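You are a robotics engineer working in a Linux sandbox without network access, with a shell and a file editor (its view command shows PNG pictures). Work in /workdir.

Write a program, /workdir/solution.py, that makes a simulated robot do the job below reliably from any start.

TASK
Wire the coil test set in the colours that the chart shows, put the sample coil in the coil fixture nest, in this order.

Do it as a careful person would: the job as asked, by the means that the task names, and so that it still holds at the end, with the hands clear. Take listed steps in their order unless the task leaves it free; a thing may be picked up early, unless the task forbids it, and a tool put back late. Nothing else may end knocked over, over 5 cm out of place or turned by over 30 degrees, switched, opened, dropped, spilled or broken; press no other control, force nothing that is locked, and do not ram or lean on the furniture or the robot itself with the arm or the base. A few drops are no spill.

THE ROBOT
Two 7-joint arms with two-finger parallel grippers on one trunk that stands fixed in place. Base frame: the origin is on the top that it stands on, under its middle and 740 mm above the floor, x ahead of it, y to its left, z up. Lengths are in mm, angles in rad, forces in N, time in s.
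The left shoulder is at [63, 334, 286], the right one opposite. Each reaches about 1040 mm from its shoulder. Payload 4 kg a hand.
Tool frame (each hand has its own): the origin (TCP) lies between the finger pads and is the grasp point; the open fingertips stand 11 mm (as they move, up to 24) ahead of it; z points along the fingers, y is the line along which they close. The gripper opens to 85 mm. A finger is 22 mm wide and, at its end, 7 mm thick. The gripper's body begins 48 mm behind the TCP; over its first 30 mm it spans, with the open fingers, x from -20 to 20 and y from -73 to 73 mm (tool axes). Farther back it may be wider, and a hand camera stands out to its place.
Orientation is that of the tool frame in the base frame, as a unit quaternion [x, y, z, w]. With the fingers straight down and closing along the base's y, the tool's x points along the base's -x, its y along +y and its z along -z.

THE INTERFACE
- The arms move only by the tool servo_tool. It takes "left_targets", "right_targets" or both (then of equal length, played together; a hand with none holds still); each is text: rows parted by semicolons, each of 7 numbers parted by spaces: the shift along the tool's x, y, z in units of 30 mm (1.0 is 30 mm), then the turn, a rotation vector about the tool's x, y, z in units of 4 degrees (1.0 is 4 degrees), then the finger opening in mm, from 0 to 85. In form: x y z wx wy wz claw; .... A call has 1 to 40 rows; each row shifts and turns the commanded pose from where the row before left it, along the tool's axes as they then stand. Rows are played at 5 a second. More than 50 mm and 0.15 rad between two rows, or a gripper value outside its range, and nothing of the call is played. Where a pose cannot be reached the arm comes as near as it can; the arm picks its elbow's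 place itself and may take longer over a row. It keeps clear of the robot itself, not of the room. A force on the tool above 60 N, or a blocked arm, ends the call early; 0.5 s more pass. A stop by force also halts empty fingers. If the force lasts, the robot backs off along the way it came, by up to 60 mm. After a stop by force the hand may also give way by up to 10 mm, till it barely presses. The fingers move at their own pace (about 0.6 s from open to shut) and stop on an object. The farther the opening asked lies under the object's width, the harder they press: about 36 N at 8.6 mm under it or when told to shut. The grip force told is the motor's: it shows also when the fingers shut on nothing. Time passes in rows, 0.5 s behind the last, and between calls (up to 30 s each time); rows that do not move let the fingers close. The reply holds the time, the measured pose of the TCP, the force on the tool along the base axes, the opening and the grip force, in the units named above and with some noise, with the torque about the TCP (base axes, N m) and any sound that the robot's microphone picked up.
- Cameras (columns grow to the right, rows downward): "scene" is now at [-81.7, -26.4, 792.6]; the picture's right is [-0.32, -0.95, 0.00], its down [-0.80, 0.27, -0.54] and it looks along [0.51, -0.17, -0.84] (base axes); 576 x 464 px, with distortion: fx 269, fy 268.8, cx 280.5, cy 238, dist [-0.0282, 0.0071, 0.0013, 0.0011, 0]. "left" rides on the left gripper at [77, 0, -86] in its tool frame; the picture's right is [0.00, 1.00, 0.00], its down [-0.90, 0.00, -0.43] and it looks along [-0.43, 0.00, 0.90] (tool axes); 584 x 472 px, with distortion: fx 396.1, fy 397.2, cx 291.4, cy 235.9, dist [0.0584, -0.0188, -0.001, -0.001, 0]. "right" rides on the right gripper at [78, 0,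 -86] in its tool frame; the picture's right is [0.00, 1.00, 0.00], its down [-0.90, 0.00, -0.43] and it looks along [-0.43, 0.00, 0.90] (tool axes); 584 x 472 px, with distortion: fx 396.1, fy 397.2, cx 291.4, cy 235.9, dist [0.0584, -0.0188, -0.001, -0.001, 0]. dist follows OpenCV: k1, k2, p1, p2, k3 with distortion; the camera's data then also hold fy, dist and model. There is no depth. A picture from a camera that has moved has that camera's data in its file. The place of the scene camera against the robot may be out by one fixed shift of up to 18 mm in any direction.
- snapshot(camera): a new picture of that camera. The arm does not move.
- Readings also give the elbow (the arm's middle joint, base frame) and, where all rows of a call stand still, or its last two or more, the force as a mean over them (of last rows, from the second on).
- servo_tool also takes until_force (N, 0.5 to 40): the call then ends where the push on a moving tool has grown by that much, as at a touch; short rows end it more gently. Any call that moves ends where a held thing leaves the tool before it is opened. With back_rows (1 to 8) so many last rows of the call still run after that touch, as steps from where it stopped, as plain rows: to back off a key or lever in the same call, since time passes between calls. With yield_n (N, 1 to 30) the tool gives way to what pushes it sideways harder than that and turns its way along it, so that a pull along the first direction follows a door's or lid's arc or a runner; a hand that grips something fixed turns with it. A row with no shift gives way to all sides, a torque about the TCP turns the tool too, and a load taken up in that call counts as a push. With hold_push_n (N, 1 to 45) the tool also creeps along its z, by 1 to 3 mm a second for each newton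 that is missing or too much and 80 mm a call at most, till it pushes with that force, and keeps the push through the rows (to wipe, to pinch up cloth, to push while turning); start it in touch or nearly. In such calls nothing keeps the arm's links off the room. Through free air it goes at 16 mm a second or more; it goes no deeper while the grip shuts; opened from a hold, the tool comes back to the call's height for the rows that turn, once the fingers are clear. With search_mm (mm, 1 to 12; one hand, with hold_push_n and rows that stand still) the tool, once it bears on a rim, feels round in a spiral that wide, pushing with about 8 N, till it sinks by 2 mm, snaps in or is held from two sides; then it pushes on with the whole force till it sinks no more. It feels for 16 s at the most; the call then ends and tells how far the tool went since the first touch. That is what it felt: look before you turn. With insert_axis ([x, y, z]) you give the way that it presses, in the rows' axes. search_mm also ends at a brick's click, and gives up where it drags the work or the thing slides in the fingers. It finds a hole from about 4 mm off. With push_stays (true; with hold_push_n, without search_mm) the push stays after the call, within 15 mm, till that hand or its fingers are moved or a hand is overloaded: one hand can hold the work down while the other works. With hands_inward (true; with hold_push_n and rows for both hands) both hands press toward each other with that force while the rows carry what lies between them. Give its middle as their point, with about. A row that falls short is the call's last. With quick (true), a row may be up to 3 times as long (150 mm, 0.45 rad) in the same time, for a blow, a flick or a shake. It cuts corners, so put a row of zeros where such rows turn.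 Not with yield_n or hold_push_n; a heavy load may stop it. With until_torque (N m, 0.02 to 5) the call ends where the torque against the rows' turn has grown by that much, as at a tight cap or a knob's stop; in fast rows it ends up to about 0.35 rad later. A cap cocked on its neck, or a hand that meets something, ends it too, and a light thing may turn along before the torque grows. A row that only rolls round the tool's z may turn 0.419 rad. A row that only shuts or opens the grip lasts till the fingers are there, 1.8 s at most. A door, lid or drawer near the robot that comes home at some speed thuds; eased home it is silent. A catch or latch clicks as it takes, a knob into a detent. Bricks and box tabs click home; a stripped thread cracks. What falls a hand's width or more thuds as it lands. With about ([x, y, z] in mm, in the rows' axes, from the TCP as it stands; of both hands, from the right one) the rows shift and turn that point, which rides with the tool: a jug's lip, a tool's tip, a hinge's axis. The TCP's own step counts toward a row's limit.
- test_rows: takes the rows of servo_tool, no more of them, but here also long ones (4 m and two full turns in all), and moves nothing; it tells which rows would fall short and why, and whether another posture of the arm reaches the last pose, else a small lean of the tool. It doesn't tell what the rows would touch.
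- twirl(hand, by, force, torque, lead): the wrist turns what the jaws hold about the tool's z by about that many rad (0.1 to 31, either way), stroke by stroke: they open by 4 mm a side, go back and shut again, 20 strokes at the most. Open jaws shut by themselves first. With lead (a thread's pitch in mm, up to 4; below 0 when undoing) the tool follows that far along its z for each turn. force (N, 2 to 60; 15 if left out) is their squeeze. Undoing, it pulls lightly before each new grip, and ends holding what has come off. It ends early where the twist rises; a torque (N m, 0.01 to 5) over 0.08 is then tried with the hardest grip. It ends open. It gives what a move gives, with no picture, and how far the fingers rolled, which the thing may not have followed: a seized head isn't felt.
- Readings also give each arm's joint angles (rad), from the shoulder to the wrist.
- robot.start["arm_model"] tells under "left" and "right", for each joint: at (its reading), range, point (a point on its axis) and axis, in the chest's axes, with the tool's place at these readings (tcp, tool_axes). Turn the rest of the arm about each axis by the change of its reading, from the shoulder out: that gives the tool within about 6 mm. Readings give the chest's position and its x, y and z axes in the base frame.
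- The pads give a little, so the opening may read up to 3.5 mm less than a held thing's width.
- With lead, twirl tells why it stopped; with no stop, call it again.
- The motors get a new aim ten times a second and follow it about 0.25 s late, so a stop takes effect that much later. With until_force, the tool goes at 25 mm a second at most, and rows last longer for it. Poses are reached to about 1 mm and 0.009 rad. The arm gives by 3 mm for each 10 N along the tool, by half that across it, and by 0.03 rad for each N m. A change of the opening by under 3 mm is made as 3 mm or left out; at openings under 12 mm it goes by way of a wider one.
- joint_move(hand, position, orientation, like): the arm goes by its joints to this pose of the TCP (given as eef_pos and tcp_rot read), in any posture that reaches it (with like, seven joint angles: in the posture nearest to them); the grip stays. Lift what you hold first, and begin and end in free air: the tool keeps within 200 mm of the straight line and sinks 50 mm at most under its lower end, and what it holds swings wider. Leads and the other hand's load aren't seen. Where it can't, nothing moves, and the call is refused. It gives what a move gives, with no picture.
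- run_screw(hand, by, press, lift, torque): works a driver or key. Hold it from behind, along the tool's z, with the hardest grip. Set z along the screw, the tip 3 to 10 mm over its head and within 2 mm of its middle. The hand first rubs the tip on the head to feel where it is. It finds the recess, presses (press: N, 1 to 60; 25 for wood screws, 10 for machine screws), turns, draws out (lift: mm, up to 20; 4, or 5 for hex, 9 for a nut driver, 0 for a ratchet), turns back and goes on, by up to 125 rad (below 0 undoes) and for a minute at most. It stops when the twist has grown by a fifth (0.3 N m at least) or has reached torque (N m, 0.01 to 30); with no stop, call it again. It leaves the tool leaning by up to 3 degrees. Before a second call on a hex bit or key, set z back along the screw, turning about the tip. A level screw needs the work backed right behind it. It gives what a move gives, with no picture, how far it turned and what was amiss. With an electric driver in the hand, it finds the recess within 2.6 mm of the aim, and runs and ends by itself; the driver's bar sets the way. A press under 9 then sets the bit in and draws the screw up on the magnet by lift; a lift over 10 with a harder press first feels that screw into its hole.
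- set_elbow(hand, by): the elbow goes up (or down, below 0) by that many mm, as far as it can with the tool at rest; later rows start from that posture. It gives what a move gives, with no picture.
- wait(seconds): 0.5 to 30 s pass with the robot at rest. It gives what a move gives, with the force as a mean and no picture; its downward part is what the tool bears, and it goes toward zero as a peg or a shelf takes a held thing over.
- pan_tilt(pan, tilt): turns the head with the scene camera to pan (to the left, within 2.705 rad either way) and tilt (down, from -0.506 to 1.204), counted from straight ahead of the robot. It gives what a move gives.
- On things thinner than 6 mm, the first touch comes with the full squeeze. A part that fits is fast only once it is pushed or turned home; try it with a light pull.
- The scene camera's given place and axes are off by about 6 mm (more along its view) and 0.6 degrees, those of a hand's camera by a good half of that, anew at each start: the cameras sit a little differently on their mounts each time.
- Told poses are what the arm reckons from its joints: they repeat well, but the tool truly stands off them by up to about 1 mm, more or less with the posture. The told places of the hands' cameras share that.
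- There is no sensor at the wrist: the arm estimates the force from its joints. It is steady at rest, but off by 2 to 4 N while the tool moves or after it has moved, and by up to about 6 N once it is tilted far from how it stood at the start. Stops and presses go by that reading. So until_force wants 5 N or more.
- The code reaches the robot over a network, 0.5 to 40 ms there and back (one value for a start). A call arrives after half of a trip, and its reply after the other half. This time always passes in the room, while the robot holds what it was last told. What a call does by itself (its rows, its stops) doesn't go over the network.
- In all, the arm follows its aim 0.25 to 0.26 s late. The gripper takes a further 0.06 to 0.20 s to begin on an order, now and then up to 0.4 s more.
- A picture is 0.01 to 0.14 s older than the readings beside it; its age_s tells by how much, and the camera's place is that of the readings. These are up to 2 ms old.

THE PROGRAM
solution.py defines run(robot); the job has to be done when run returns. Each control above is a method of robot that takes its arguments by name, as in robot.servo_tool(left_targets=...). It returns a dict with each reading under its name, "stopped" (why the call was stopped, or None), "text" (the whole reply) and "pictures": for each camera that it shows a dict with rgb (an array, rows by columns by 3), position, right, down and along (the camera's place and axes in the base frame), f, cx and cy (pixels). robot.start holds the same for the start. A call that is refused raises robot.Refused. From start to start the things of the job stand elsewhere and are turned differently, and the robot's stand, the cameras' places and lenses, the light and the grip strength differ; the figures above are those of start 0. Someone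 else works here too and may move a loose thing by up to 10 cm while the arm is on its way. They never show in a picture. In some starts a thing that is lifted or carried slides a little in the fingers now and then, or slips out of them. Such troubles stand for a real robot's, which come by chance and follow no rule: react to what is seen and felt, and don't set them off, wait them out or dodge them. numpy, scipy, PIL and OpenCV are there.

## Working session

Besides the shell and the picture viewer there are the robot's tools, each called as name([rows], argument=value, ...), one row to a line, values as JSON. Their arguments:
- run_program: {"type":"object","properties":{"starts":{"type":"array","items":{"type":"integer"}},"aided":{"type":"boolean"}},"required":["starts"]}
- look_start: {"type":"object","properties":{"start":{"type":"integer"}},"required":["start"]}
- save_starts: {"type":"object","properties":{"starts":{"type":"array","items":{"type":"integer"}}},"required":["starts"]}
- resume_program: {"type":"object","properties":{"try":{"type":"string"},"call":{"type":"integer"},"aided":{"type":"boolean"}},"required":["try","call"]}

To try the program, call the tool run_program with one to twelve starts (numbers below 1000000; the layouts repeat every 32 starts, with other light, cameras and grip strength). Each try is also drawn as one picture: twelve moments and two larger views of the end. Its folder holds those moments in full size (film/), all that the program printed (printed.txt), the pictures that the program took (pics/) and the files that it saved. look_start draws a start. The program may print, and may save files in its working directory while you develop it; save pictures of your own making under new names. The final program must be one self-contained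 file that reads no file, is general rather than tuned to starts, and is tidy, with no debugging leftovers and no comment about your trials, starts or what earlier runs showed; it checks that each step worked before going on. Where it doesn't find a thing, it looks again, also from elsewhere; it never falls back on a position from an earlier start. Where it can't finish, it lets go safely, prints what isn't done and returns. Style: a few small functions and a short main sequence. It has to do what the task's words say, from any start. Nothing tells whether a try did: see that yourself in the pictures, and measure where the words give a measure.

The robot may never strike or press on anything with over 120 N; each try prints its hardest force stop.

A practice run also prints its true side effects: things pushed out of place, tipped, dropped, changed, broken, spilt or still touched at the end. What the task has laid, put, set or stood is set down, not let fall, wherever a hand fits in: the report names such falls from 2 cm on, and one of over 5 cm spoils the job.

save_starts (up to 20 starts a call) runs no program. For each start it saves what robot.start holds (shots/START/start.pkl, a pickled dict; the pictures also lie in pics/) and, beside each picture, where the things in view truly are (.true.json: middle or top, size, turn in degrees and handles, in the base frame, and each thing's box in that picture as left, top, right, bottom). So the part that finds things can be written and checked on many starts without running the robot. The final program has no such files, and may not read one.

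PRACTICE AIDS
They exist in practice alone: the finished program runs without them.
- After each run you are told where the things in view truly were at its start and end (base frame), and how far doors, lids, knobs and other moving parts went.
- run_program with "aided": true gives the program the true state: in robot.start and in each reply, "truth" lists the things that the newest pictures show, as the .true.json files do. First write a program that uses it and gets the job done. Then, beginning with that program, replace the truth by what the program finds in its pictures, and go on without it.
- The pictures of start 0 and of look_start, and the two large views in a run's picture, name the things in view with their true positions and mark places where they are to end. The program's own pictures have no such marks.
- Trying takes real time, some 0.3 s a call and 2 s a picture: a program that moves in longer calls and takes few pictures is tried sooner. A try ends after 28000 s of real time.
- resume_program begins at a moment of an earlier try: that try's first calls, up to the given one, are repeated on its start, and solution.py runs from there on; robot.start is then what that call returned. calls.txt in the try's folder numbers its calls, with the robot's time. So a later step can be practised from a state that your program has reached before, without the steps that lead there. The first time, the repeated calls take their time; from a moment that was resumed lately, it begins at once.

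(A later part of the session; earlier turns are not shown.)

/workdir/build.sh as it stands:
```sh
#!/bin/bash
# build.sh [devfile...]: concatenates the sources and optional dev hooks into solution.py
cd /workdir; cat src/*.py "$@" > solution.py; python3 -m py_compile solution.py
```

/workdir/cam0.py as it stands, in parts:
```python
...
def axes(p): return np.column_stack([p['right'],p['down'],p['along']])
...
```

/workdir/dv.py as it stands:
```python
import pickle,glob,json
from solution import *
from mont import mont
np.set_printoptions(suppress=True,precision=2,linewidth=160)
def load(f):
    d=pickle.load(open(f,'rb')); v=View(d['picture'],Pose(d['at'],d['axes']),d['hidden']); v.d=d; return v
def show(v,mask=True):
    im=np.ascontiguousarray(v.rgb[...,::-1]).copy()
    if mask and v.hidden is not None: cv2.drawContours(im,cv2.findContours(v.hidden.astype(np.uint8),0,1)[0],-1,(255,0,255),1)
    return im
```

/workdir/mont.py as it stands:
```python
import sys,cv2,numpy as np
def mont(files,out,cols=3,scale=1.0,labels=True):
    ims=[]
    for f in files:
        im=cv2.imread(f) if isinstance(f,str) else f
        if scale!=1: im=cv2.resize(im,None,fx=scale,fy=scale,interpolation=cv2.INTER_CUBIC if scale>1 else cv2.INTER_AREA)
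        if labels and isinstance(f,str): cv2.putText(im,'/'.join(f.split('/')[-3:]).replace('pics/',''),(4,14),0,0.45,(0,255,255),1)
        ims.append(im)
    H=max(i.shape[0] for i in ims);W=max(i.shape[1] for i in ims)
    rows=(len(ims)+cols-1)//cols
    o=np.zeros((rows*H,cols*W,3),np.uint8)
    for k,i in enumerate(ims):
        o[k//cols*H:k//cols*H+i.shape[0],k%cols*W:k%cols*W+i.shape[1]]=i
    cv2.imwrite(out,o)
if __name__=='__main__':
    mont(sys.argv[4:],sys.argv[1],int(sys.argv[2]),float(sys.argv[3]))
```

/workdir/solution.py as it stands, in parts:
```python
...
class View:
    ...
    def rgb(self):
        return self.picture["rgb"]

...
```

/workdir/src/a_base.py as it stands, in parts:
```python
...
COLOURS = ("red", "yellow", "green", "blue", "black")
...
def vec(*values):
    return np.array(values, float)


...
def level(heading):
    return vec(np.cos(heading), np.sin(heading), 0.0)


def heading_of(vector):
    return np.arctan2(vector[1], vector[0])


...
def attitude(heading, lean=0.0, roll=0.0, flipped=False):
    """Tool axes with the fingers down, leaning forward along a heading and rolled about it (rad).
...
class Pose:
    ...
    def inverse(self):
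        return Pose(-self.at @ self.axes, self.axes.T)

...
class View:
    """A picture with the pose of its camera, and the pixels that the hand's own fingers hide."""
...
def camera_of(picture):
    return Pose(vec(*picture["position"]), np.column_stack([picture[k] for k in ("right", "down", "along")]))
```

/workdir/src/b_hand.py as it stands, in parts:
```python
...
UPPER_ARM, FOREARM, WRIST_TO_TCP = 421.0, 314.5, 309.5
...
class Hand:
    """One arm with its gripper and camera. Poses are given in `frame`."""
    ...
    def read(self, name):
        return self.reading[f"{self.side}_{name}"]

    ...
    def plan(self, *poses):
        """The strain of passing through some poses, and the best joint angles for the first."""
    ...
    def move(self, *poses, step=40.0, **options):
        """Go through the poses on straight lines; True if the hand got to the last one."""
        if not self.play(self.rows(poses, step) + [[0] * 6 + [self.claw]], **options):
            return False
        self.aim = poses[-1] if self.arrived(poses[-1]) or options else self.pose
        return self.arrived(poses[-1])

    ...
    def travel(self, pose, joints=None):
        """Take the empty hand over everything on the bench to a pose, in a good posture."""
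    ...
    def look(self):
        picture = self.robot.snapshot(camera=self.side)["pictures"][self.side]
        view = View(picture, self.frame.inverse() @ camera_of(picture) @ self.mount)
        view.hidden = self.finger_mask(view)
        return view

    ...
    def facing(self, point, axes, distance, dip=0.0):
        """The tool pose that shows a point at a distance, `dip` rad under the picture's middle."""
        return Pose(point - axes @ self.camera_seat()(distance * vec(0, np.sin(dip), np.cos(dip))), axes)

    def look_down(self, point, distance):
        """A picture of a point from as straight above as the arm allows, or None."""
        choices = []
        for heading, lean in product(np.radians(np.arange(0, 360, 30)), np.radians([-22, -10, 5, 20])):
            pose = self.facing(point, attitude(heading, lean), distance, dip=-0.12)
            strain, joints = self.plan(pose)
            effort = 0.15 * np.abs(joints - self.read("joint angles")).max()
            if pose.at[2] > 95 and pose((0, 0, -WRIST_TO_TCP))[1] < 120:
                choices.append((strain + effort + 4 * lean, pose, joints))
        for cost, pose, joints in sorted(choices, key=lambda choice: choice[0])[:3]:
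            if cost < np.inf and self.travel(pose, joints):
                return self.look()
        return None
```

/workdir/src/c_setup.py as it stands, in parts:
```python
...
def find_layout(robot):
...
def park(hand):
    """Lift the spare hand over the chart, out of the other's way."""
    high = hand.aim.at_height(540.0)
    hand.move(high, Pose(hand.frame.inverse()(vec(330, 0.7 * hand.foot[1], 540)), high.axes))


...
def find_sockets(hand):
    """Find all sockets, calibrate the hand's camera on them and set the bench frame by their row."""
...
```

```bash
cd /workdir; cat > /tmp/a.py <<'E'
from dv import *
for s in (26,4):
    ims=[show(load(f'runs/009_start{s}/{n}.pkl')) for n in ('survey0','survey1','survey2','survey3','nest','chart0')]
    mont(ims,f'v/s{s}.png',3,1.0)
v=load('runs/009_start26/survey0.pkl'); print(json.dumps(v.d['truth'])[:3000])
E
PYTHONPATH=. python3 /tmp/a.py; nproc; free -g; ls runs runs/009_start26; cat runs/009_start26/calls.txt | head -70 | cut -c1-150
```

```text
2
               total        used        free      shared  buff/cache   available
Mem:               3           0           3           0           0           3
Swap:              0           0           0
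runs:
003_start17
004_start0
005_start0
006_start0
007_start0
008_start12
008_start26
008_start4
009_start26
009_start4

runs/009_start26:
calls.txt
chart0.pkl
chart1.pkl
coil.pkl
film
film.png
grip0.pkl
grip1.pkl
grip2.pkl
nest.pkl
pics
printed.txt
solution.py
survey0.pkl
survey1.pkl
survey2.pkl
survey3.pkl
1 1.9 s servo_tool
2 6.6 s joint_move
3 7.5 s servo_tool
4 7.5 s snapshot
5 9.1 s servo_tool
6 9.1 s snapshot
7 11.6 s servo_tool
8 11.6 s snapshot
9 15.9 s joint_move
10 16.8 s servo_tool
11 16.9 s snapshot
12 19.2 s servo_tool
13 19.2 s snapshot
14 20.6 s servo_tool
15 23.9 s joint_move
16 24.9 s servo_tool
17 24.9 s snapshot
18 26.0 s servo_tool
19 30.1 s joint_move
20 31.1 s servo_tool
21 31.1 s snapshot
22 33.6 s servo_tool
23 33.6 s snapshot
24 34.9 s servo_tool
25 40.6 s joint_move
26 41.7 s servo_tool
27 41.7 s snapshot
28 43.0 s servo_tool
29 47.3 s joint_move
30 48.2 s servo_tool
31 48.2 s snapshot
32 49.6 s servo_tool
33 49.6 s snapshot
34 54.6 s joint_move
35 55.6 s servo_tool
36 55.6 s snapshot
37 57.7 s servo_tool
38 57.8 s snapshot
39 59.9 s servo_tool
40 59.9 s snapshot
41 71.3 s joint_move
42 72.2 s servo_tool
43 72.2 s snapshot
44 75.6 s joint_move
45 76.5 s servo_tool
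46 76.5 s snapshot
47 81.7 s joint_move
48 82.8 s servo_tool
49 82.8 s snapshot
50 83.9 s servo_tool
51 91.4 s joint_move
52 92.3 s servo_tool
53 93.6 s servo_tool
54 98.6 s servo_tool
55 98.6 s snapshot
56 102.5 s servo_tool
57 102.5 s snapshot
58 105.7 s servo_tool
59 105.7 s snapshotTraceback (most recent call last):
  File "/tmp/a.py", line 1, in <module>
    from dv import *
  File "/workdir/dv.py", line 2, in <module>
    from solution import *
  File "/workdir/solution.py", line 9, in <module>
    import cv2
ModuleNotFoundError: No module named 'cv2'
```

View /workdir/v/s26.png

```text
The path /workdir/v/s26.png does not exist. Please provide a valid path.
```

View /workdir/v/s26.png

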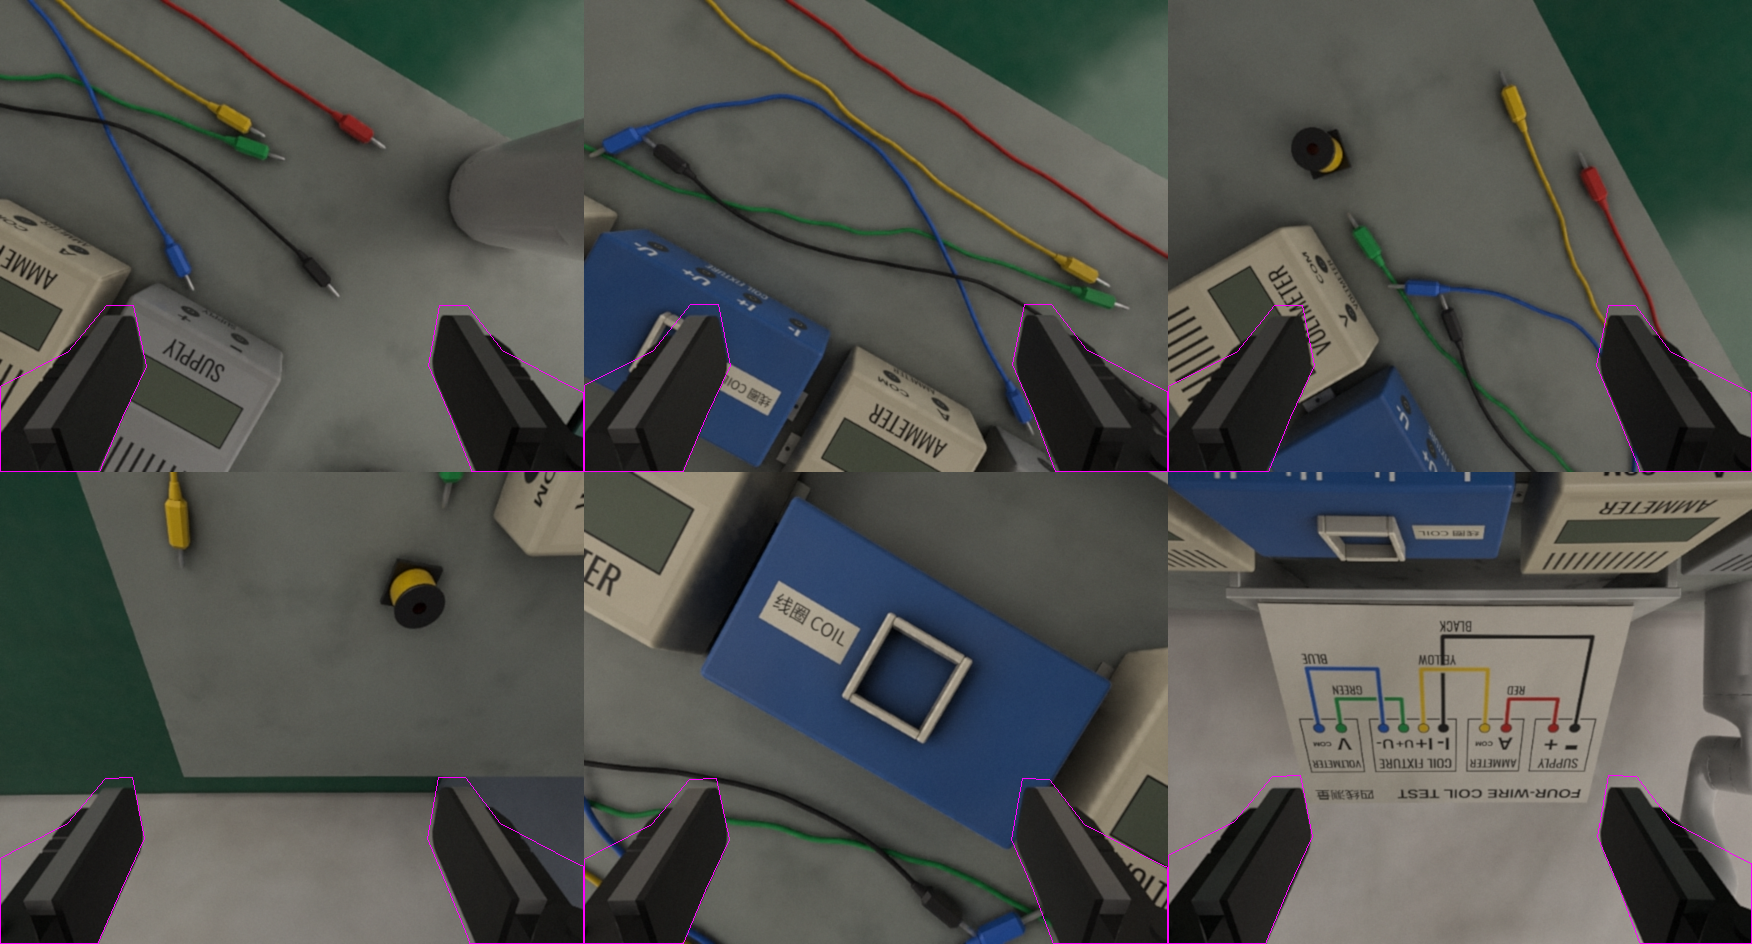

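View /workdir/v/s4.png

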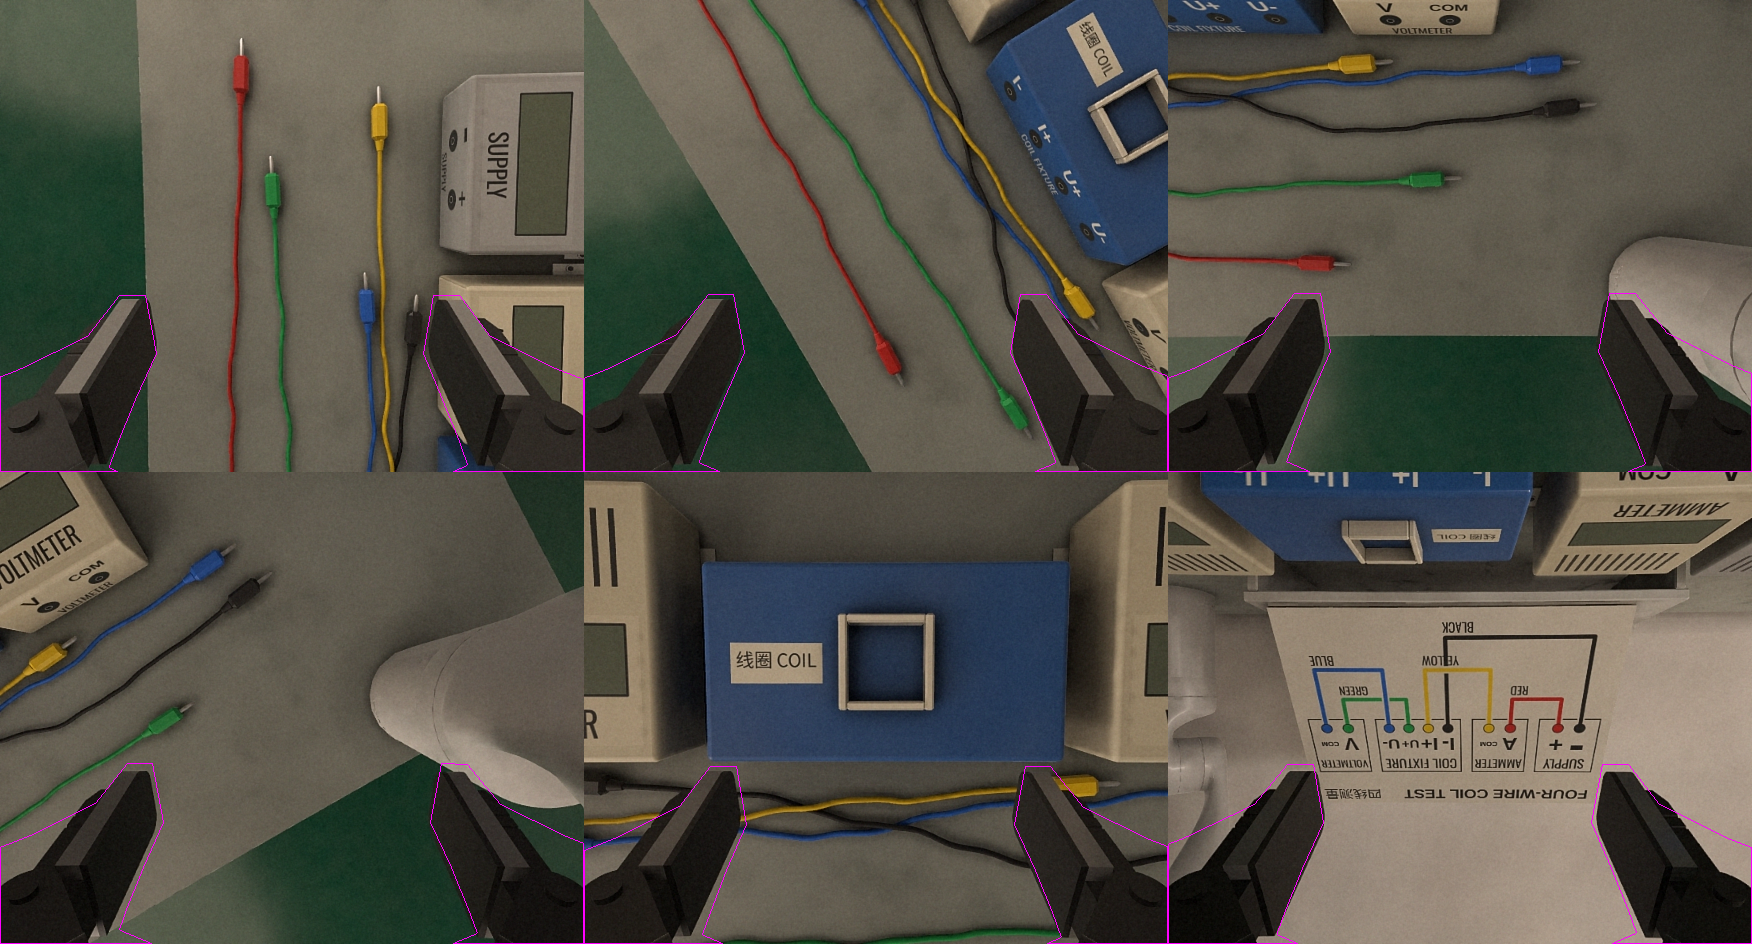

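```bash
cd /workdir; ls runs/005_start0 runs/005_start0/pics runs/007_start0/pics; cat > t.py <<'E'
from dv import *
import glob
fs=sorted(glob.glob('runs/007_start0/pics/*right.png'))[:6]
print(fs)
mont(fs,'v/a.png',3,1.0)
E
python3 t.py; ls shots/3 shots/3/pics
```

```text
runs/005_start0:
above.pkl
at.pkl
before.pkl
c0.pkl
c1.pkl
c2.pkl
c3.pkl
c4.pkl
calls.txt
empty.pkl
film
film.png
lifted.pkl
near.pkl
pics
printed.txt
shut.pkl
solution.py

runs/005_start0/pics:
000_left.json
000_left.png
000_right.json
000_right.png
000_scene.json
000_scene.png
003_right.json
003_right.png
006_right.json
006_right.png
008_right.json
008_right.png
010_right.json
010_right.png
013_right.json
013_right.png
015_right.json
015_right.png
022_right.json
022_right.png
024_right.json
024_right.png
027_right.json
027_right.png
029_right.json
029_right.png
031_right.json
031_right.png
034_right.json
034_right.png

runs/007_start0/pics:
036_right.json
036_right.png
050_right.json
050_right.png
075_right.json
075_right.png
079_right.json
079_right.png
082_right.json
082_right.png
['runs/007_start0/pics/036_right.png', 'runs/007_start0/pics/050_right.png', 'runs/007_start0/pics/075_right.png', 'runs/007_start0/pics/079_right.png', 'runs/007_start0/pics/082_right.png']
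shots/3:
pics
start.pkl

shots/3/pics:
000_left.json
000_left.png
000_left.true.json
000_right.json
000_right.png
000_right.true.json
000_scene.json
000_scene.png
000_scene.true.json
```

View /workdir/v/a.png

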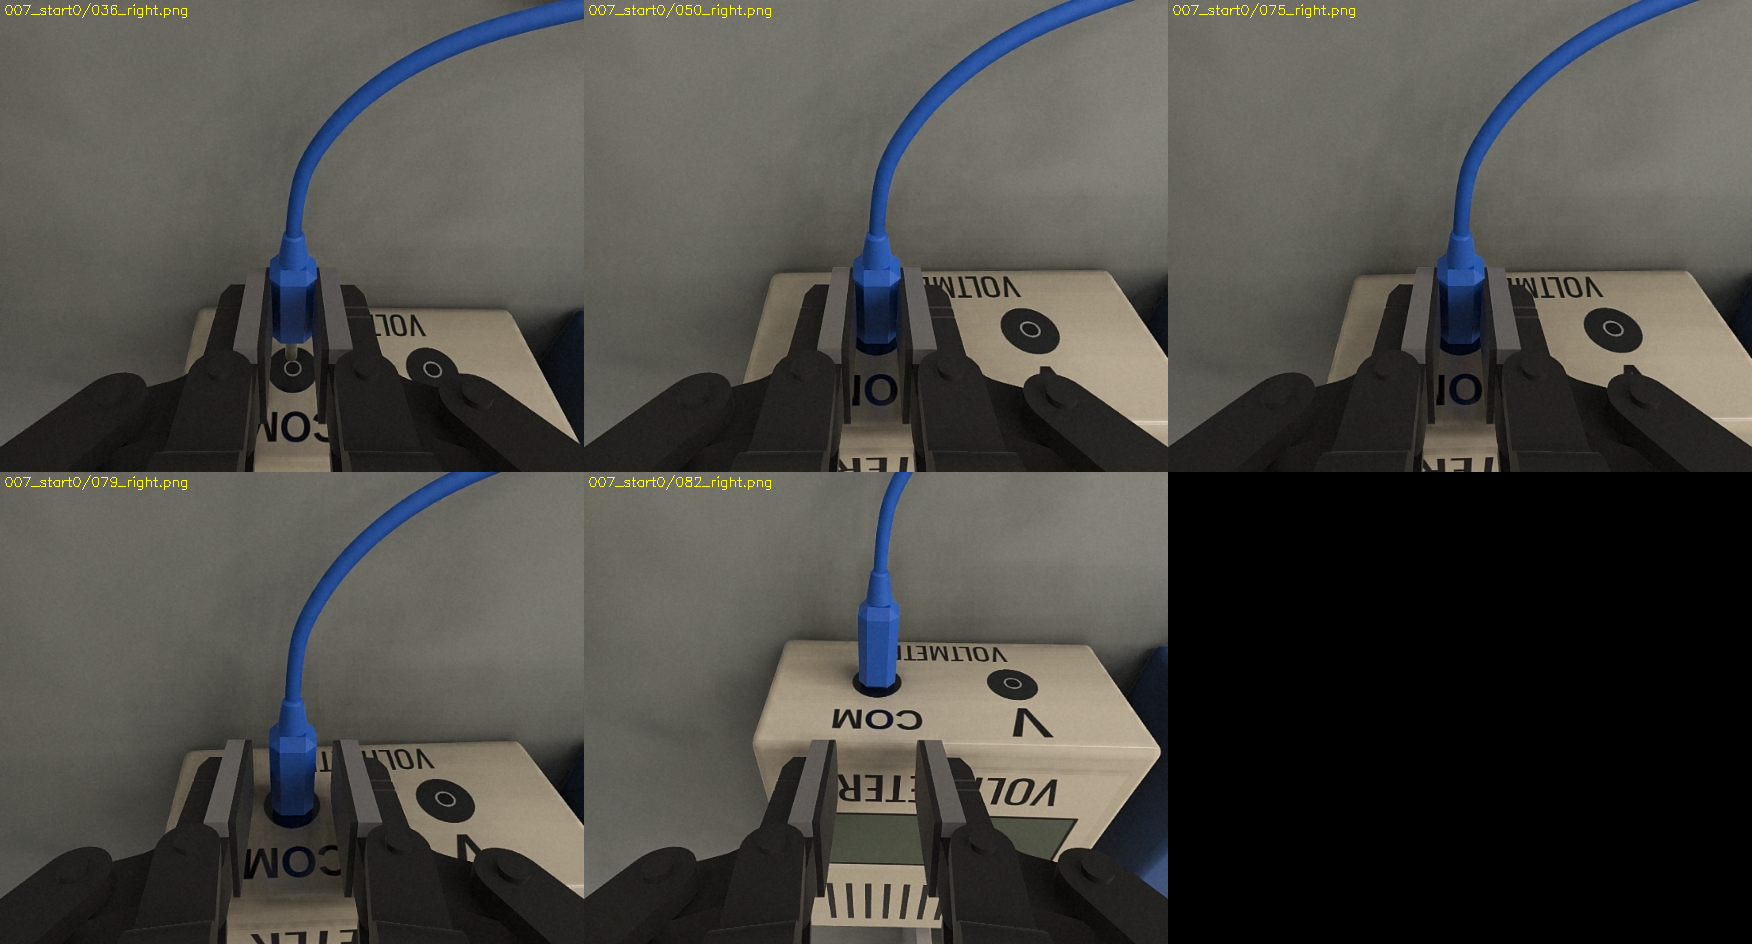

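```bash
cd /workdir; cat > t.py <<'E'
from dv import *
# colour statistics of plug tops against the table, in the saved start pictures
rows={c:[] for c in COLOURS}
ims=[]
for s in range(32):
    st=pickle.load(open(f'shots/{s}/start.pkl','rb'))
    for cam in ('left','right'):
        pic=st['pictures'][cam]; v=View(pic,camera_of(pic))
        tr=json.load(open(f'shots/{s}/pics/000_{cam}.true.json'))
        tr=tr if isinstance(tr,list) else tr.get('things',tr)
        if sum('plug' in t['name'] for t in tr)>=3: ims.append(np.ascontiguousarray(pic['rgb'][...,::-1]))
print(len(ims))
mont(ims[:20],'v/a.png',5,0.62)
E
python3 t.py
```

```text
64
```

View /workdir/v/a.png

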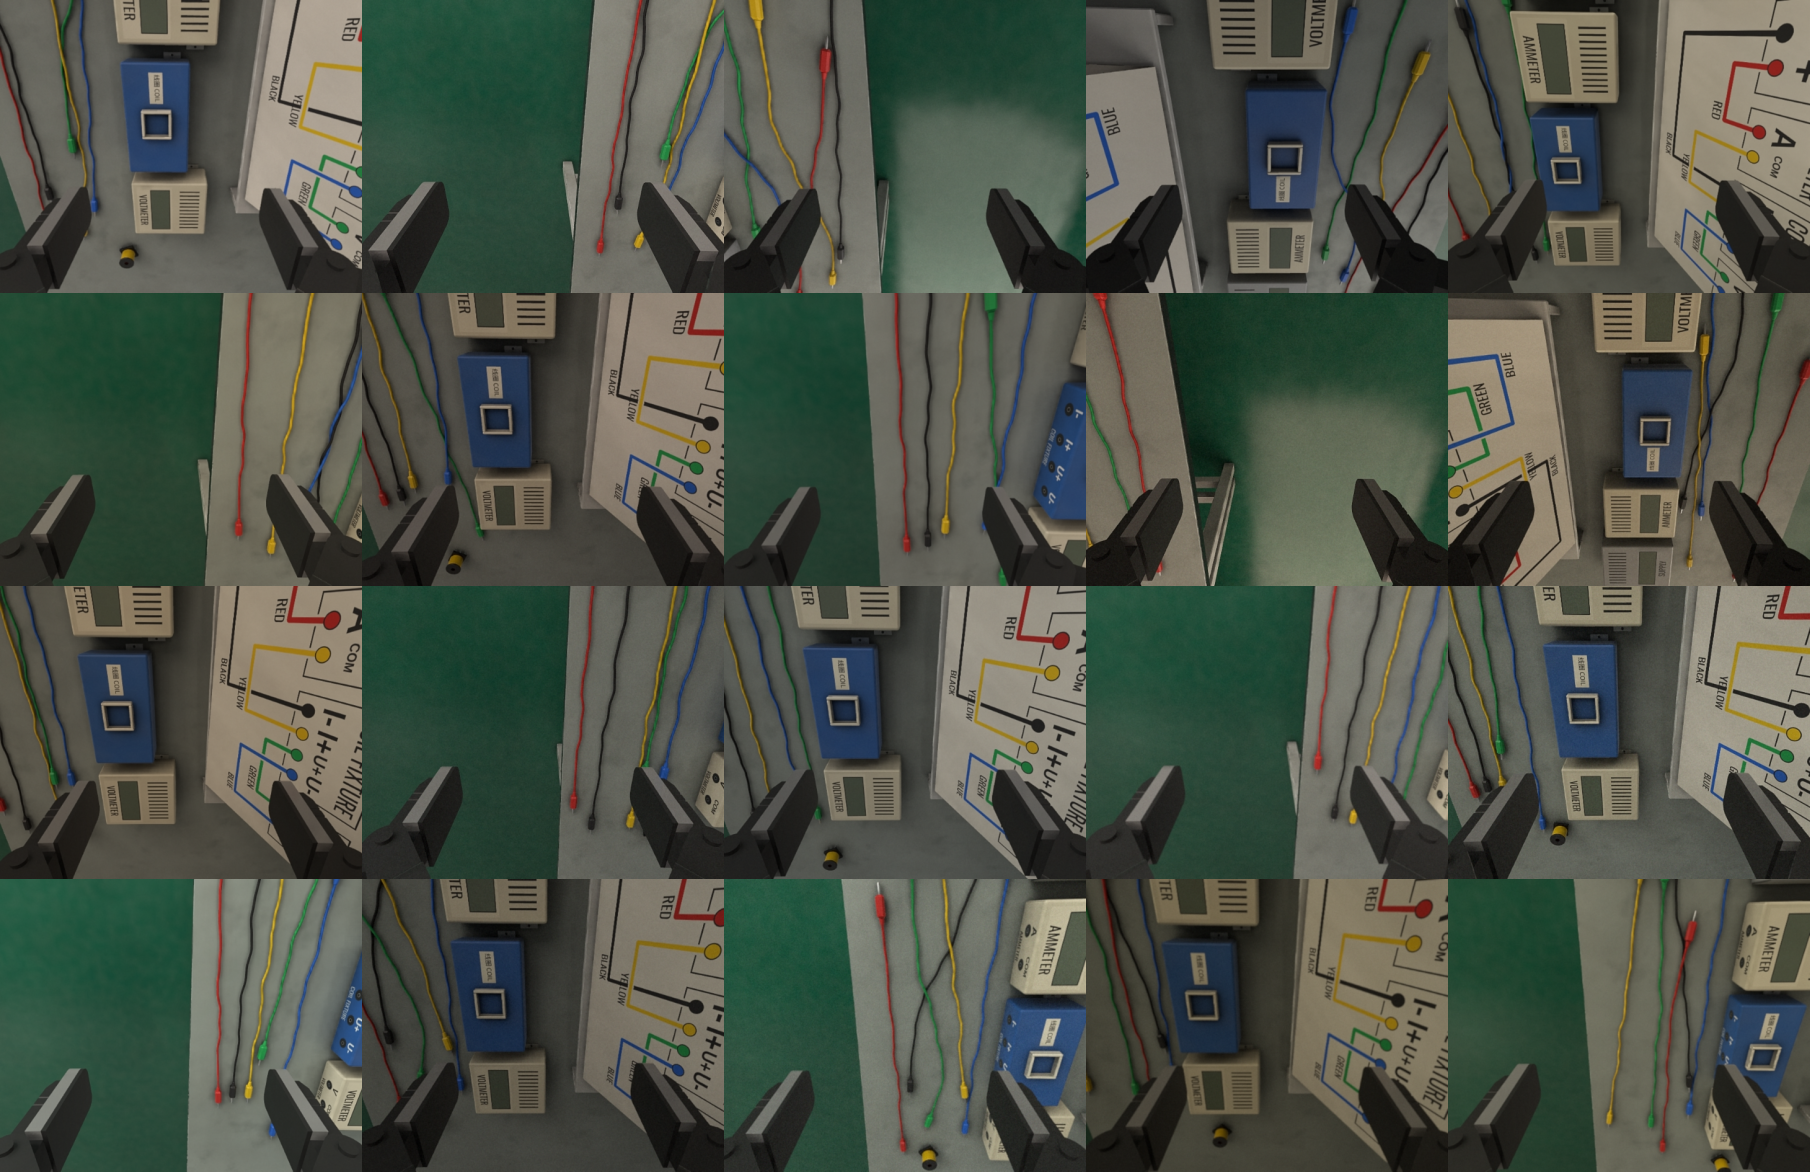

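```bash
cd /workdir; python3 - <<'E'
import re
s=open('src/b_hand.py').read()
old=s[s.index('    def look_down'):]
new='''    def look_down(self, point, distance, headings=np.arange(0, 360, 30)):
        """A picture of a point from as straight above as the arm allows, or None."""
        choices = []
        for heading, lean in product(np.radians(headings), np.radians([-22, -10, 5, 20, 35])):
            pose = self.facing(point, attitude(heading, lean), distance, dip=-0.12)
            strain, joints = self.plan(pose)
            effort = 0.3 * np.abs(joints - self.read("joint angles")).max()
            if pose.at[2] > 95 and pose((0, 0, -WRIST_TO_TCP))[1] < 120:
                choices.append((strain + effort + 4 * lean, pose, joints))
        for cost, pose, joints in sorted(choices, key=lambda choice: choice[0])[:3]:
            if cost < np.inf and self.travel(pose, joints):
                return self.look()
        return None
'''
open('src/b_hand.py','w').write(s.replace(old,new))
E
cat > dev/log.py <<'E'


# ---- dev: log of all views
import pickle, traceback
np.set_printoptions(suppress=True, precision=1, linewidth=170)
LOG = dict(views=[], tag='', extra={})
_look = Hand.look
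def _logged_look(self):
    view = _look(self)
    LOG['views'].append(dict(at=view.camera.at, axes=view.camera.axes, hidden=np.packbits(view.hidden), tag=LOG['tag'], side=self.side,
        frame=(self.frame.at, self.frame.axes), pose=(self.pose.at, self.pose.axes), width=self.width, clock=self.reading['clock'],
        truth=LOG.get('truth'), picture={k: v for k, v in view.picture.items() if k != 'rgb'}))
    return view
Hand.look = _logged_look
class Spy:
    def __init__(self, robot):
        self._robot = robot; LOG['calls'] = []; LOG['start'] = {k: v for k, v in robot.start.items()}
    def __getattr__(self, name):
        item = getattr(self._robot, name)
        if name in ('start', 'Refused'): return item
        def call(**kw):
            try:
                reply = item(**kw)
            except self._robot.Refused as e:
                LOG['calls'].append((name, kw, str(e))); raise
            if name == 'snapshot': LOG['truth'] = reply.get('truth')
            slim = dict(reply); slim['pictures'] = {c: {k: v for k, v in p.items() if k != 'rgb'} for c, p in (reply.get('pictures') or {}).items()}
            LOG['calls'].append((name, kw, slim))
            return reply
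        return call
def logged(main):
    def run(robot):
        try:
            main(Spy(robot))
        except Exception:
            print(traceback.format_exc()[-900:])
        pickle.dump(LOG, open('log.pkl', 'wb'))
    return run
E
cat > dev/collect.py <<'E'


@logged
def run(robot):
    frame = find_layout(robot)
    sides = ('right', 'left') if frame.axes[0, 0] > 0 else ('left', 'right')
    hand, spare = (Hand(robot, side, frame) for side in sides)
    park(spare)
    sockets = find_sockets(hand)
    LOG['extra']['sockets'] = sockets
    LOG['extra']['foot'] = hand.frame.inverse()(hand.foot)
    LOG['tag'] = 'chart'
    hand.travel(Pose(vec(-50, -130, 220), attitude(np.pi / 2, np.radians(65)))); hand.look()
    LOG['tag'] = 'nest'
    hand.look_down(vec(0, 55, 62), 220, (60, 90, 120))
    things = {}
    for x in (-330, 0, 330):
        LOG['tag'] = 'survey'
        hand.look_down(vec(x, -130, 0), 420, (60, 75, 90, 105, 120))
        for t in LOG['truth']:
            things[(t['name'], round(t['centre'][0] / 50))] = t
    for t in robot.start['truth']:
        things[(t['name'], round(t['centre'][0] / 50))] = t
    for (name, _), t in things.items():
        at = hand.frame.inverse()(vec(*t['centre']))
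        if name == 'sample coil':
            LOG['tag'] = 'coil'
            for shift in (-60, 60):
                hand.look_down(at + (0, shift, 0), 230)
        if name in ('black plug', 'green plug'):
            LOG['tag'] = 'close ' + name
            heading = np.radians(t['yaw'] + 90) - heading_of(hand.frame.axes[:, 0])
            options = [Pose(at + (0, 0, 90), attitude(heading, np.radians(lean), 0, f)) for lean in (10, 25, 40) for f in (False, True)]
            pose = min(options, key=lambda p: hand.plan(p)[0])
            if hand.plan(pose)[0] < np.inf and hand.travel(pose + 50 * level(heading + np.pi / 2)):
                hand.look(); hand.move(pose); hand.look()
    print(hand.reading['clock'])
E
./build.sh dev/log.py dev/collect.py
```

```text
(no output)
```

run_program(starts=[2,8,9,12,17,25], aided=true)

```text
start 2: the program ran to its end; ended at 110 s after 70 calls; force stops 0; side effects: none; picture: runs/010_start2/film.png
truly, at the start (base frame, mm): red lead middle [495.0, -336.0, 2.0]; red plug middle [229.0, -353.0, 7.0], turned 94.0 degrees; red plug middle [762.0, -320.0, 7.0], turned -87.0 degrees; black lead middle [548.0, -186.0, 3.0]; black plug middle [282.0, -199.0, 7.0], turned 91.0 degrees; black plug middle [814.0, -167.0, 7.0], turned -87.0 degrees; yellow lead middle [545.0, -257.0, 2.0]; yellow plug middle [278.0, -268.0, 7.0], turned 92.0 degrees; yellow plug middle [812.0, -247.0, 7.0], turned -88.0 degrees; green lead middle [514.0, -128.0, 2.0]; green plug middle [248.0, -122.0, 7.0], turned 89.0 degrees; green plug middle [781.0, -134.0, 7.0], turned -91.0 degrees; blue lead middle [428.0, -187.0, 4.0]; blue plug middle [161.0, -192.0, 7.0], turned 91.0 degrees; blue plug middle [692.0, -206.0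, 7.0], turned -103.0 degrees; sample coil middle [1000.0, -73.0, 21.0], turned 154.0 degrees
truly, at the end (base frame, mm): red lead middle [495.0, -336.0, 2.0]; red plug middle [229.0, -353.0, 7.0], turned 94.0 degrees; red plug middle [762.0, -320.0, 7.0], turned -87.0 degrees; black lead middle [548.0, -186.0, 3.0]; black plug middle [282.0, -199.0, 7.0], turned 91.0 degrees; black plug middle [814.0, -167.0, 7.0], turned -87.0 degrees; yellow lead middle [545.0, -257.0, 2.0]; yellow plug middle [278.0, -268.0, 7.0], turned 92.0 degrees; yellow plug middle [812.0, -247.0, 7.0], turned -88.0 degrees; green lead middle [514.0, -128.0, 2.0]; green plug middle [248.0, -122.0, 7.0], turned 89.0 degrees; green plug middle [781.0, -134.0, 7.0], turned -91.0 degrees; blue lead middle [428.0, -187.0, 4.0]; blue plug middle [161.0, -192.0, 7.0], turned 91.0 degrees; blue plug middle [692.0, -206.0, 7.0], turned -103.0 degrees; sample coil middle [1000.0, -73.0, 21.0], turned 154.0 degrees
109.7

start 8: the program ran to its end; ended at 104 s after 69 calls; force stops 0; side effects: none; picture: runs/010_start8/film.png
truly, at the start (base frame, mm): red lead middle [545.0, -306.0, 2.0]; red plug middle [278.0, -323.0, 7.0], turned 94.0 degrees; red plug middle [811.0, -290.0, 7.0], turned -86.0 degrees; black lead middle [370.0, -223.0, 2.0]; black plug middle [112.0, -162.0, 7.0], turned 82.0 degrees; black plug middle [630.0, -274.0, 7.0], turned -92.0 degrees; yellow lead middle [382.0, -201.0, 3.0]; yellow plug middle [119.0, -247.0, 7.0], turned 99.0 degrees; yellow plug middle [645.0, -156.0, 7.0], turned -80.0 degrees; green lead middle [471.0, -237.0, 3.0]; green plug middle [209.0, -276.0, 7.0], turned 92.0 degrees; green plug middle [732.0, -231.0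, 7.0], turned -105.0 degrees; blue lead middle [484.0, -139.0, 2.0]; blue plug middle [217.0, -134.0, 7.0], turned 89.0 degrees; blue plug middle [751.0, -144.0, 7.0], turned -91.0 degrees; sample coil middle [830.0, -227.0, 21.0], turned 36.0 degrees
truly, at the end (base frame, mm): red lead middle [545.0, -306.0, 2.0]; red plug middle [278.0, -323.0, 7.0], turned 94.0 degrees; red plug middle [811.0, -290.0, 7.0], turned -86.0 degrees; black lead middle [370.0, -223.0, 2.0]; black plug middle [112.0, -162.0, 7.0], turned 82.0 degrees; black plug middle [630.0, -274.0, 7.0], turned -92.0 degrees; yellow lead middle [382.0, -201.0, 3.0]; yellow plug middle [119.0, -247.0, 7.0], turned 99.0 degrees; yellow plug middle [645.0, -156.0, 7.0], turned -80.0 degrees; green lead middle [471.0, -237.0, 3.0]; green plug middle [209.0, -276.0, 7.0], turned 92.0 degrees; green plug middle [732.0, -231.0, 7.0], turned -105.0 degrees; blue lead middle [484.0, -139.0, 2.0]; blue plug middle [217.0, -134.0, 7.0], turned 89.0 degrees; blue plug middle [751.0, -144.0, 7.0], turned -91.0 degrees; sample coil middle [830.0, -227.0, 21.0], turned 36.0 degrees
103.8

start 9: the program ran to its end; ended at 101 s after 65 calls; force stops 0; side effects: none; picture: runs/010_start9/film.png
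truly, at the start (base frame, mm): red lead middle [580.0, -203.0, 3.0]; red plug middle [315.0, -187.0, 7.0], turned 81.0 degrees; red plug middle [847.0, -202.0, 7.0], turned -90.0 degrees; black lead middle [373.0, -195.0, 2.0]; black plug middle [111.0, -246.0, 7.0], turned 101.0 degrees; black plug middle [637.0, -154.0, 7.0], turned -84.0 degrees; yellow lead middle [485.0, -305.0, 2.0]; yellow plug middle [220.0, -271.0, 7.0], turned 81.0 degrees; yellow plug middle [750.0, -339.0, 7.0], turned -97.0 degrees; green lead middle [494.0, -233.0, 2.0]; green plug middle [227.0, -237.0, 7.0], turned 90.0 degrees; green plug middle [761.0, -236.0, 7.0], turned -91.0 degrees; blue lead middle [452.0, -141.0, 2.0]; blue plug middle [185.0, -136.0, 7.0], turned 89.0 degrees; blue plug middle [719.0, -145.0, 7.0], turned -91.0 degrees; sample coil middle [893.0, -47.0, 21.0], turned -48.0 degrees
truly, at the end (base frame, mm): red lead middle [580.0, -203.0, 3.0]; red plug middle [315.0, -187.0, 7.0], turned 81.0 degrees; red plug middle [847.0, -202.0, 7.0], turned -90.0 degrees; black lead middle [373.0, -195.0, 2.0]; black plug middle [111.0, -246.0, 7.0], turned 101.0 degrees; black plug middle [637.0, -154.0, 7.0], turned -84.0 degrees; yellow lead middle [485.0, -305.0, 2.0]; yellow plug middle [220.0, -271.0, 7.0], turned 81.0 degrees; yellow plug middle [750.0, -339.0, 7.0], turned -97.0 degrees; green lead middle [494.0, -233.0, 2.0]; green plug middle [227.0, -237.0, 7.0], turned 90.0 degrees; green plug middle [761.0, -236.0, 7.0], turned -91.0 degrees; blue lead middle [452.0, -141.0, 2.0]; blue plug middle [185.0, -136.0, 7.0], turned 89.0 degrees; blue plug middle [719.0, -145.0, 7.0], turned -91.0 degrees; sample coil middle [893.0, -47.0, 21.0], turned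 -48.0 degrees
100.7

start 12: the program ran to its end; ended at 123 s after 77 calls; force stops 0; side effects: none; picture: runs/010_start12/film.png
truly, at the start (base frame, mm): red lead middle [582.0, -280.0, 2.0]; red plug middle [322.0, -342.0, 7.0], turned 99.0 degrees; red plug middle [842.0, -220.0, 7.0], turned -77.0 degrees; black lead middle [456.0, -303.0, 3.0]; black plug middle [206.0, -314.0, 7.0], turned 117.0 degrees; black plug middle [704.0, -293.0, 7.0], turned -59.0 degrees; yellow lead middle [373.0, -218.0, 3.0]; yellow plug middle [111.0, -259.0, 7.0], turned 95.0 degrees; yellow plug middle [631.0, -152.0, 7.0], turned -76.0 degrees; green lead middle [547.0, -135.0, 2.0]; green plug middle [280.0, -126.0, 7.0], turned 88.0 degrees; green plug middle [813.0, -143.0, 7.0], turned -92.0 degrees; blue lead middle [552.0, -185.0, 2.0]; blue plug middle [285.0, -190.0, 7.0], turned 92.0 degrees; blue plug middle [819.0, -181.0, 7.0], turned -89.0 degrees; sample coil middle [819.0, -300.0, 21.0], turned -126.0 degrees
truly, at the end (base frame, mm): red lead middle [582.0, -280.0, 2.0]; red plug middle [322.0, -342.0, 7.0], turned 99.0 degrees; red plug middle [842.0, -220.0, 7.0], turned -77.0 degrees; black lead middle [456.0, -303.0, 3.0]; black plug middle [206.0, -314.0, 7.0], turned 117.0 degrees; black plug middle [704.0, -293.0, 7.0], turned -59.0 degrees; yellow lead middle [373.0, -218.0, 3.0]; yellow plug middle [111.0, -259.0, 7.0], turned 95.0 degrees; yellow plug middle [631.0, -152.0, 7.0], turned -76.0 degrees; green lead middle [547.0, -135.0, 2.0]; green plug middle [280.0, -126.0, 7.0], turned 88.0 degrees; green plug middle [813.0, -143.0, 7.0], turned -92.0 degrees; blue lead middle [552.0, -185.0, 2.0]; blue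 plug middle [285.0, -190.0, 7.0], turned 92.0 degrees; blue plug middle [819.0, -181.0, 7.0], turned -89.0 degrees; sample coil middle [819.0, -300.0, 21.0], turned -126.0 degrees
123.0

start 17: the program ran to its end; ended at 116 s after 70 calls; force stops 0; side effects: none; picture: runs/010_start17/film.png
truly, at the start (base frame, mm): red lead middle [536.0, -321.0, 2.0]; red plug middle [269.0, -326.0, 7.0], turned 91.0 degrees; red plug middle [803.0, -316.0, 7.0], turned -89.0 degrees; black lead middle [498.0, -287.0, 2.0]; black plug middle [231.0, -291.0, 7.0], turned 91.0 degrees; black plug middle [765.0, -283.0, 7.0], turned -89.0 degrees; yellow lead middle [566.0, -164.0, 4.0]; yellow plug middle [313.0, -109.0, 7.0], turned 97.0 degrees; yellow plug middle [821.0, -200.0, 7.0], turned -81.0 degrees; green lead middle [404.0, -177.0, 3.0]; green plug middle [141.0, -220.0, 7.0], turned 96.0 degrees; green plug middle [667.0, -129.0, 7.0], turned -82.0 degrees; blue lead middle [479.0, -188.0, 2.0]; blue plug middle [215.0, -181.0, 7.0], turned 96.0 degrees; blue plug middle [743.0, -174.0, 7.0], turned -88.0 degrees; sample coil middle [850.0, -121.0, 21.0], turned 36.0 degrees
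truly, at the end (base frame, mm): red lead middle [536.0, -321.0, 2.0]; red plug middle [269.0, -326.0, 7.0], turned 91.0 degrees; red plug middle [803.0, -316.0, 7.0], turned -89.0 degrees; black lead middle [498.0, -287.0, 2.0]; black plug middle [231.0, -291.0, 7.0], turned 91.0 degrees; black plug middle [765.0, -283.0, 7.0], turned -89.0 degrees; yellow lead middle [566.0, -164.0, 4.0]; yellow plug middle [313.0, -109.0, 7.0], turned 97.0 degrees; yellow plug middle [821.0, -200.0, 7.0], turned -81.0 degrees; green lead middle [404.0, -177.0, 3.0]; green plug middle [141.0, -220.0, 7.0], turned 96.0 degrees; green plug middle [667.0, -129.0, 7.0], turned -82.0 degrees; blue lead middle [479.0, -188.0, 2.0]; blue plug middle [215.0, -181.0, 7.0], turned 96.0 degrees; blue plug middle [743.0, -174.0, 7.0], turned -88.0 degrees; sample coil middle [850.0, -121.0, 21.0], turned 36.0 degrees
116.2

start 25: the program ran to its end; ended at 114 s after 76 calls; force stops 0; side effects: none; picture: runs/010_start25/film.png
truly, at the start (base frame, mm): red lead middle [446.0, 328.0, 3.0]; red plug middle [706.0, 286.0, 7.0], turned -103.0 degrees; red plug middle [181.0, 330.0, 7.0], turned 86.0 degrees; black lead middle [544.0, 307.0, 2.0]; black plug middle [808.0, 340.0, 7.0], turned -90.0 degrees; black plug middle [279.0, 287.0, 7.0], turned 94.0 degrees; yellow lead middle [603.0, 266.0, 2.0]; yellow plug middle [870.0, 286.0, 7.0], turned -85.0 degrees; yellow plug middle [337.0, 253.0, 7.0], turned 91.0 degrees; green lead middle [510.0, 233.0, 2.0]; green plug middle [777.0, 218.0, 7.0], turned -93.0 degrees; green plug middle [243.0, 248.0, 7.0], turned 87.0 degrees; blue lead middle [612.0, 152.0, 2.0]; blue plug middle [879.0, 147.0, 7.0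], turned -91.0 degrees; blue plug middle [346.0, 158.0, 7.0], turned 89.0 degrees; sample coil middle [178.0, 274.0, 21.0], turned -173.0 degrees
truly, at the end (base frame, mm): red lead middle [446.0, 328.0, 3.0]; red plug middle [706.0, 286.0, 7.0], turned -103.0 degrees; red plug middle [181.0, 330.0, 7.0], turned 86.0 degrees; black lead middle [544.0, 307.0, 2.0]; black plug middle [279.0, 287.0, 7.0], turned 94.0 degrees; yellow lead middle [603.0, 266.0, 2.0]; yellow plug middle [870.0, 286.0, 7.0], turned -85.0 degrees; yellow plug middle [337.0, 253.0, 7.0], turned 91.0 degrees; green lead middle [510.0, 233.0, 2.0]; green plug middle [777.0, 218.0, 7.0], turned -93.0 degrees; green plug middle [243.0, 248.0, 7.0], turned 87.0 degrees; blue lead middle [612.0, 152.0, 2.0]; blue plug middle [879.0, 147.0, 7.0], turned -91.0 degrees; blue plug middle [346.0, 158.0, 7.0], turned 89.0 degrees; sample coil middle [178.0, 274.0, 21.0], turned -173.0 degrees; coil fixture nest top [470.0, 45.0, 62.0], turned 180.0 degrees
113.7
```

```bash
cd /workdir; cat > dv.py <<'E'
import pickle,glob,json,sys,time
from solution import *
from mont import mont
np.set_printoptions(suppress=True,precision=1,linewidth=170)
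def rlog(run):
    run=glob.glob(f'runs/{run}*')[0] if not run.startswith('runs') else run
    L=pickle.load(open(run+'/log.pkl','rb'))
    fs=sorted((f for f in glob.glob(run+'/pics/*.png') if '/000_' not in f and 'scene' not in f), key=lambda f:int(f.split('/')[-1].split('_')[0]))
    L['files']=fs; L['run']=run
    return L
def rview(L,k):
    d=L['views'][k]; pic=dict(d['picture']); pic['rgb']=cv2.imread(L['files'][k])[...,::-1].copy()
    h,w=pic['rgb'].shape[:2]
    v=View(pic,Pose(d['at'],d['axes']),np.unpackbits(d['hidden'])[:h*w].reshape(h,w)>0); v.d=d; v.tag=d['tag']; v.k=k
    v.frame=Pose(*d['frame']); v.pose=Pose(*d['pose']); return v
def views(L,tag=''):
    return [rview(L,k) for k,d in enumerate(L['views']) if d['tag'].startswith(tag)]
def truths(v,name):
    out=[]
    for t in v.d['truth'] or []:
        if name in t['name']:
            h=np.radians(t.get('yaw',0)+90)-heading_of(v.frame.axes[:,0]); at=v.frame.inverse()(vec(*t.get('centre',t.get('top'))))
            out.append((t['name'],at-(3*level(h) if 'plug' in t['name'] else 0),h))
    return out
def show(v,mask=False):
    im=np.ascontiguousarray(v.rgb[...,::-1]).copy()
    if mask and v.hidden is not None: cv2.drawContours(im,cv2.findContours(v.hidden.astype(np.uint8),0,1)[0],-1,(255,0,255),1)
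    return im
PAL={'red':(0,0,255),'yellow':(0,255,255),'green':(0,255,0),'blue':(255,60,0),'black':(255,0,255)}
E
cat > t.py <<'E'
from dv import *
ims=[]
for s in (8,12,17,25):
    L=rlog(f'010_start{s}'); print(len(L['files']),len(L['views']),L['extra']['sockets'][:,0],L['extra']['sockets'][0],L['extra']['foot'])
    ims+=[show(v) for v in views(L,'survey')]+[show(v) for v in views(L,'coil')[:1]]+[show(v) for v in views(L,'close black')[1:2]]
mont(ims,'v/a.png',5,0.66)
E
python3 t.py
```

```text
24 24 [-366.3 -316.2 -206.  -156.   -60.   -14.    32.    78.   174.   224. ] [-366.3    0.    29.7] [-461.8 -230.     0. ]
23 23 [-370.6 -320.6 -210.5 -160.6  -64.6  -18.6   27.4   73.5  169.5  219.6] [-370.6    0.    30.4] [-466.1 -229.8    0. ]
24 24 [-369.9 -319.7 -209.7 -159.6  -63.7  -17.8   28.2   74.1  170.3  220.3] [-369.9    0.    30.3] [-463.8 -230.4    0. ]
24 24 [-384.5 -334.3 -224.2 -174.2  -78.2  -32.2   13.8   59.8  156.   206. ] [-384.5    0.    29.5] [ 402.3 -229.2    0. ]
```

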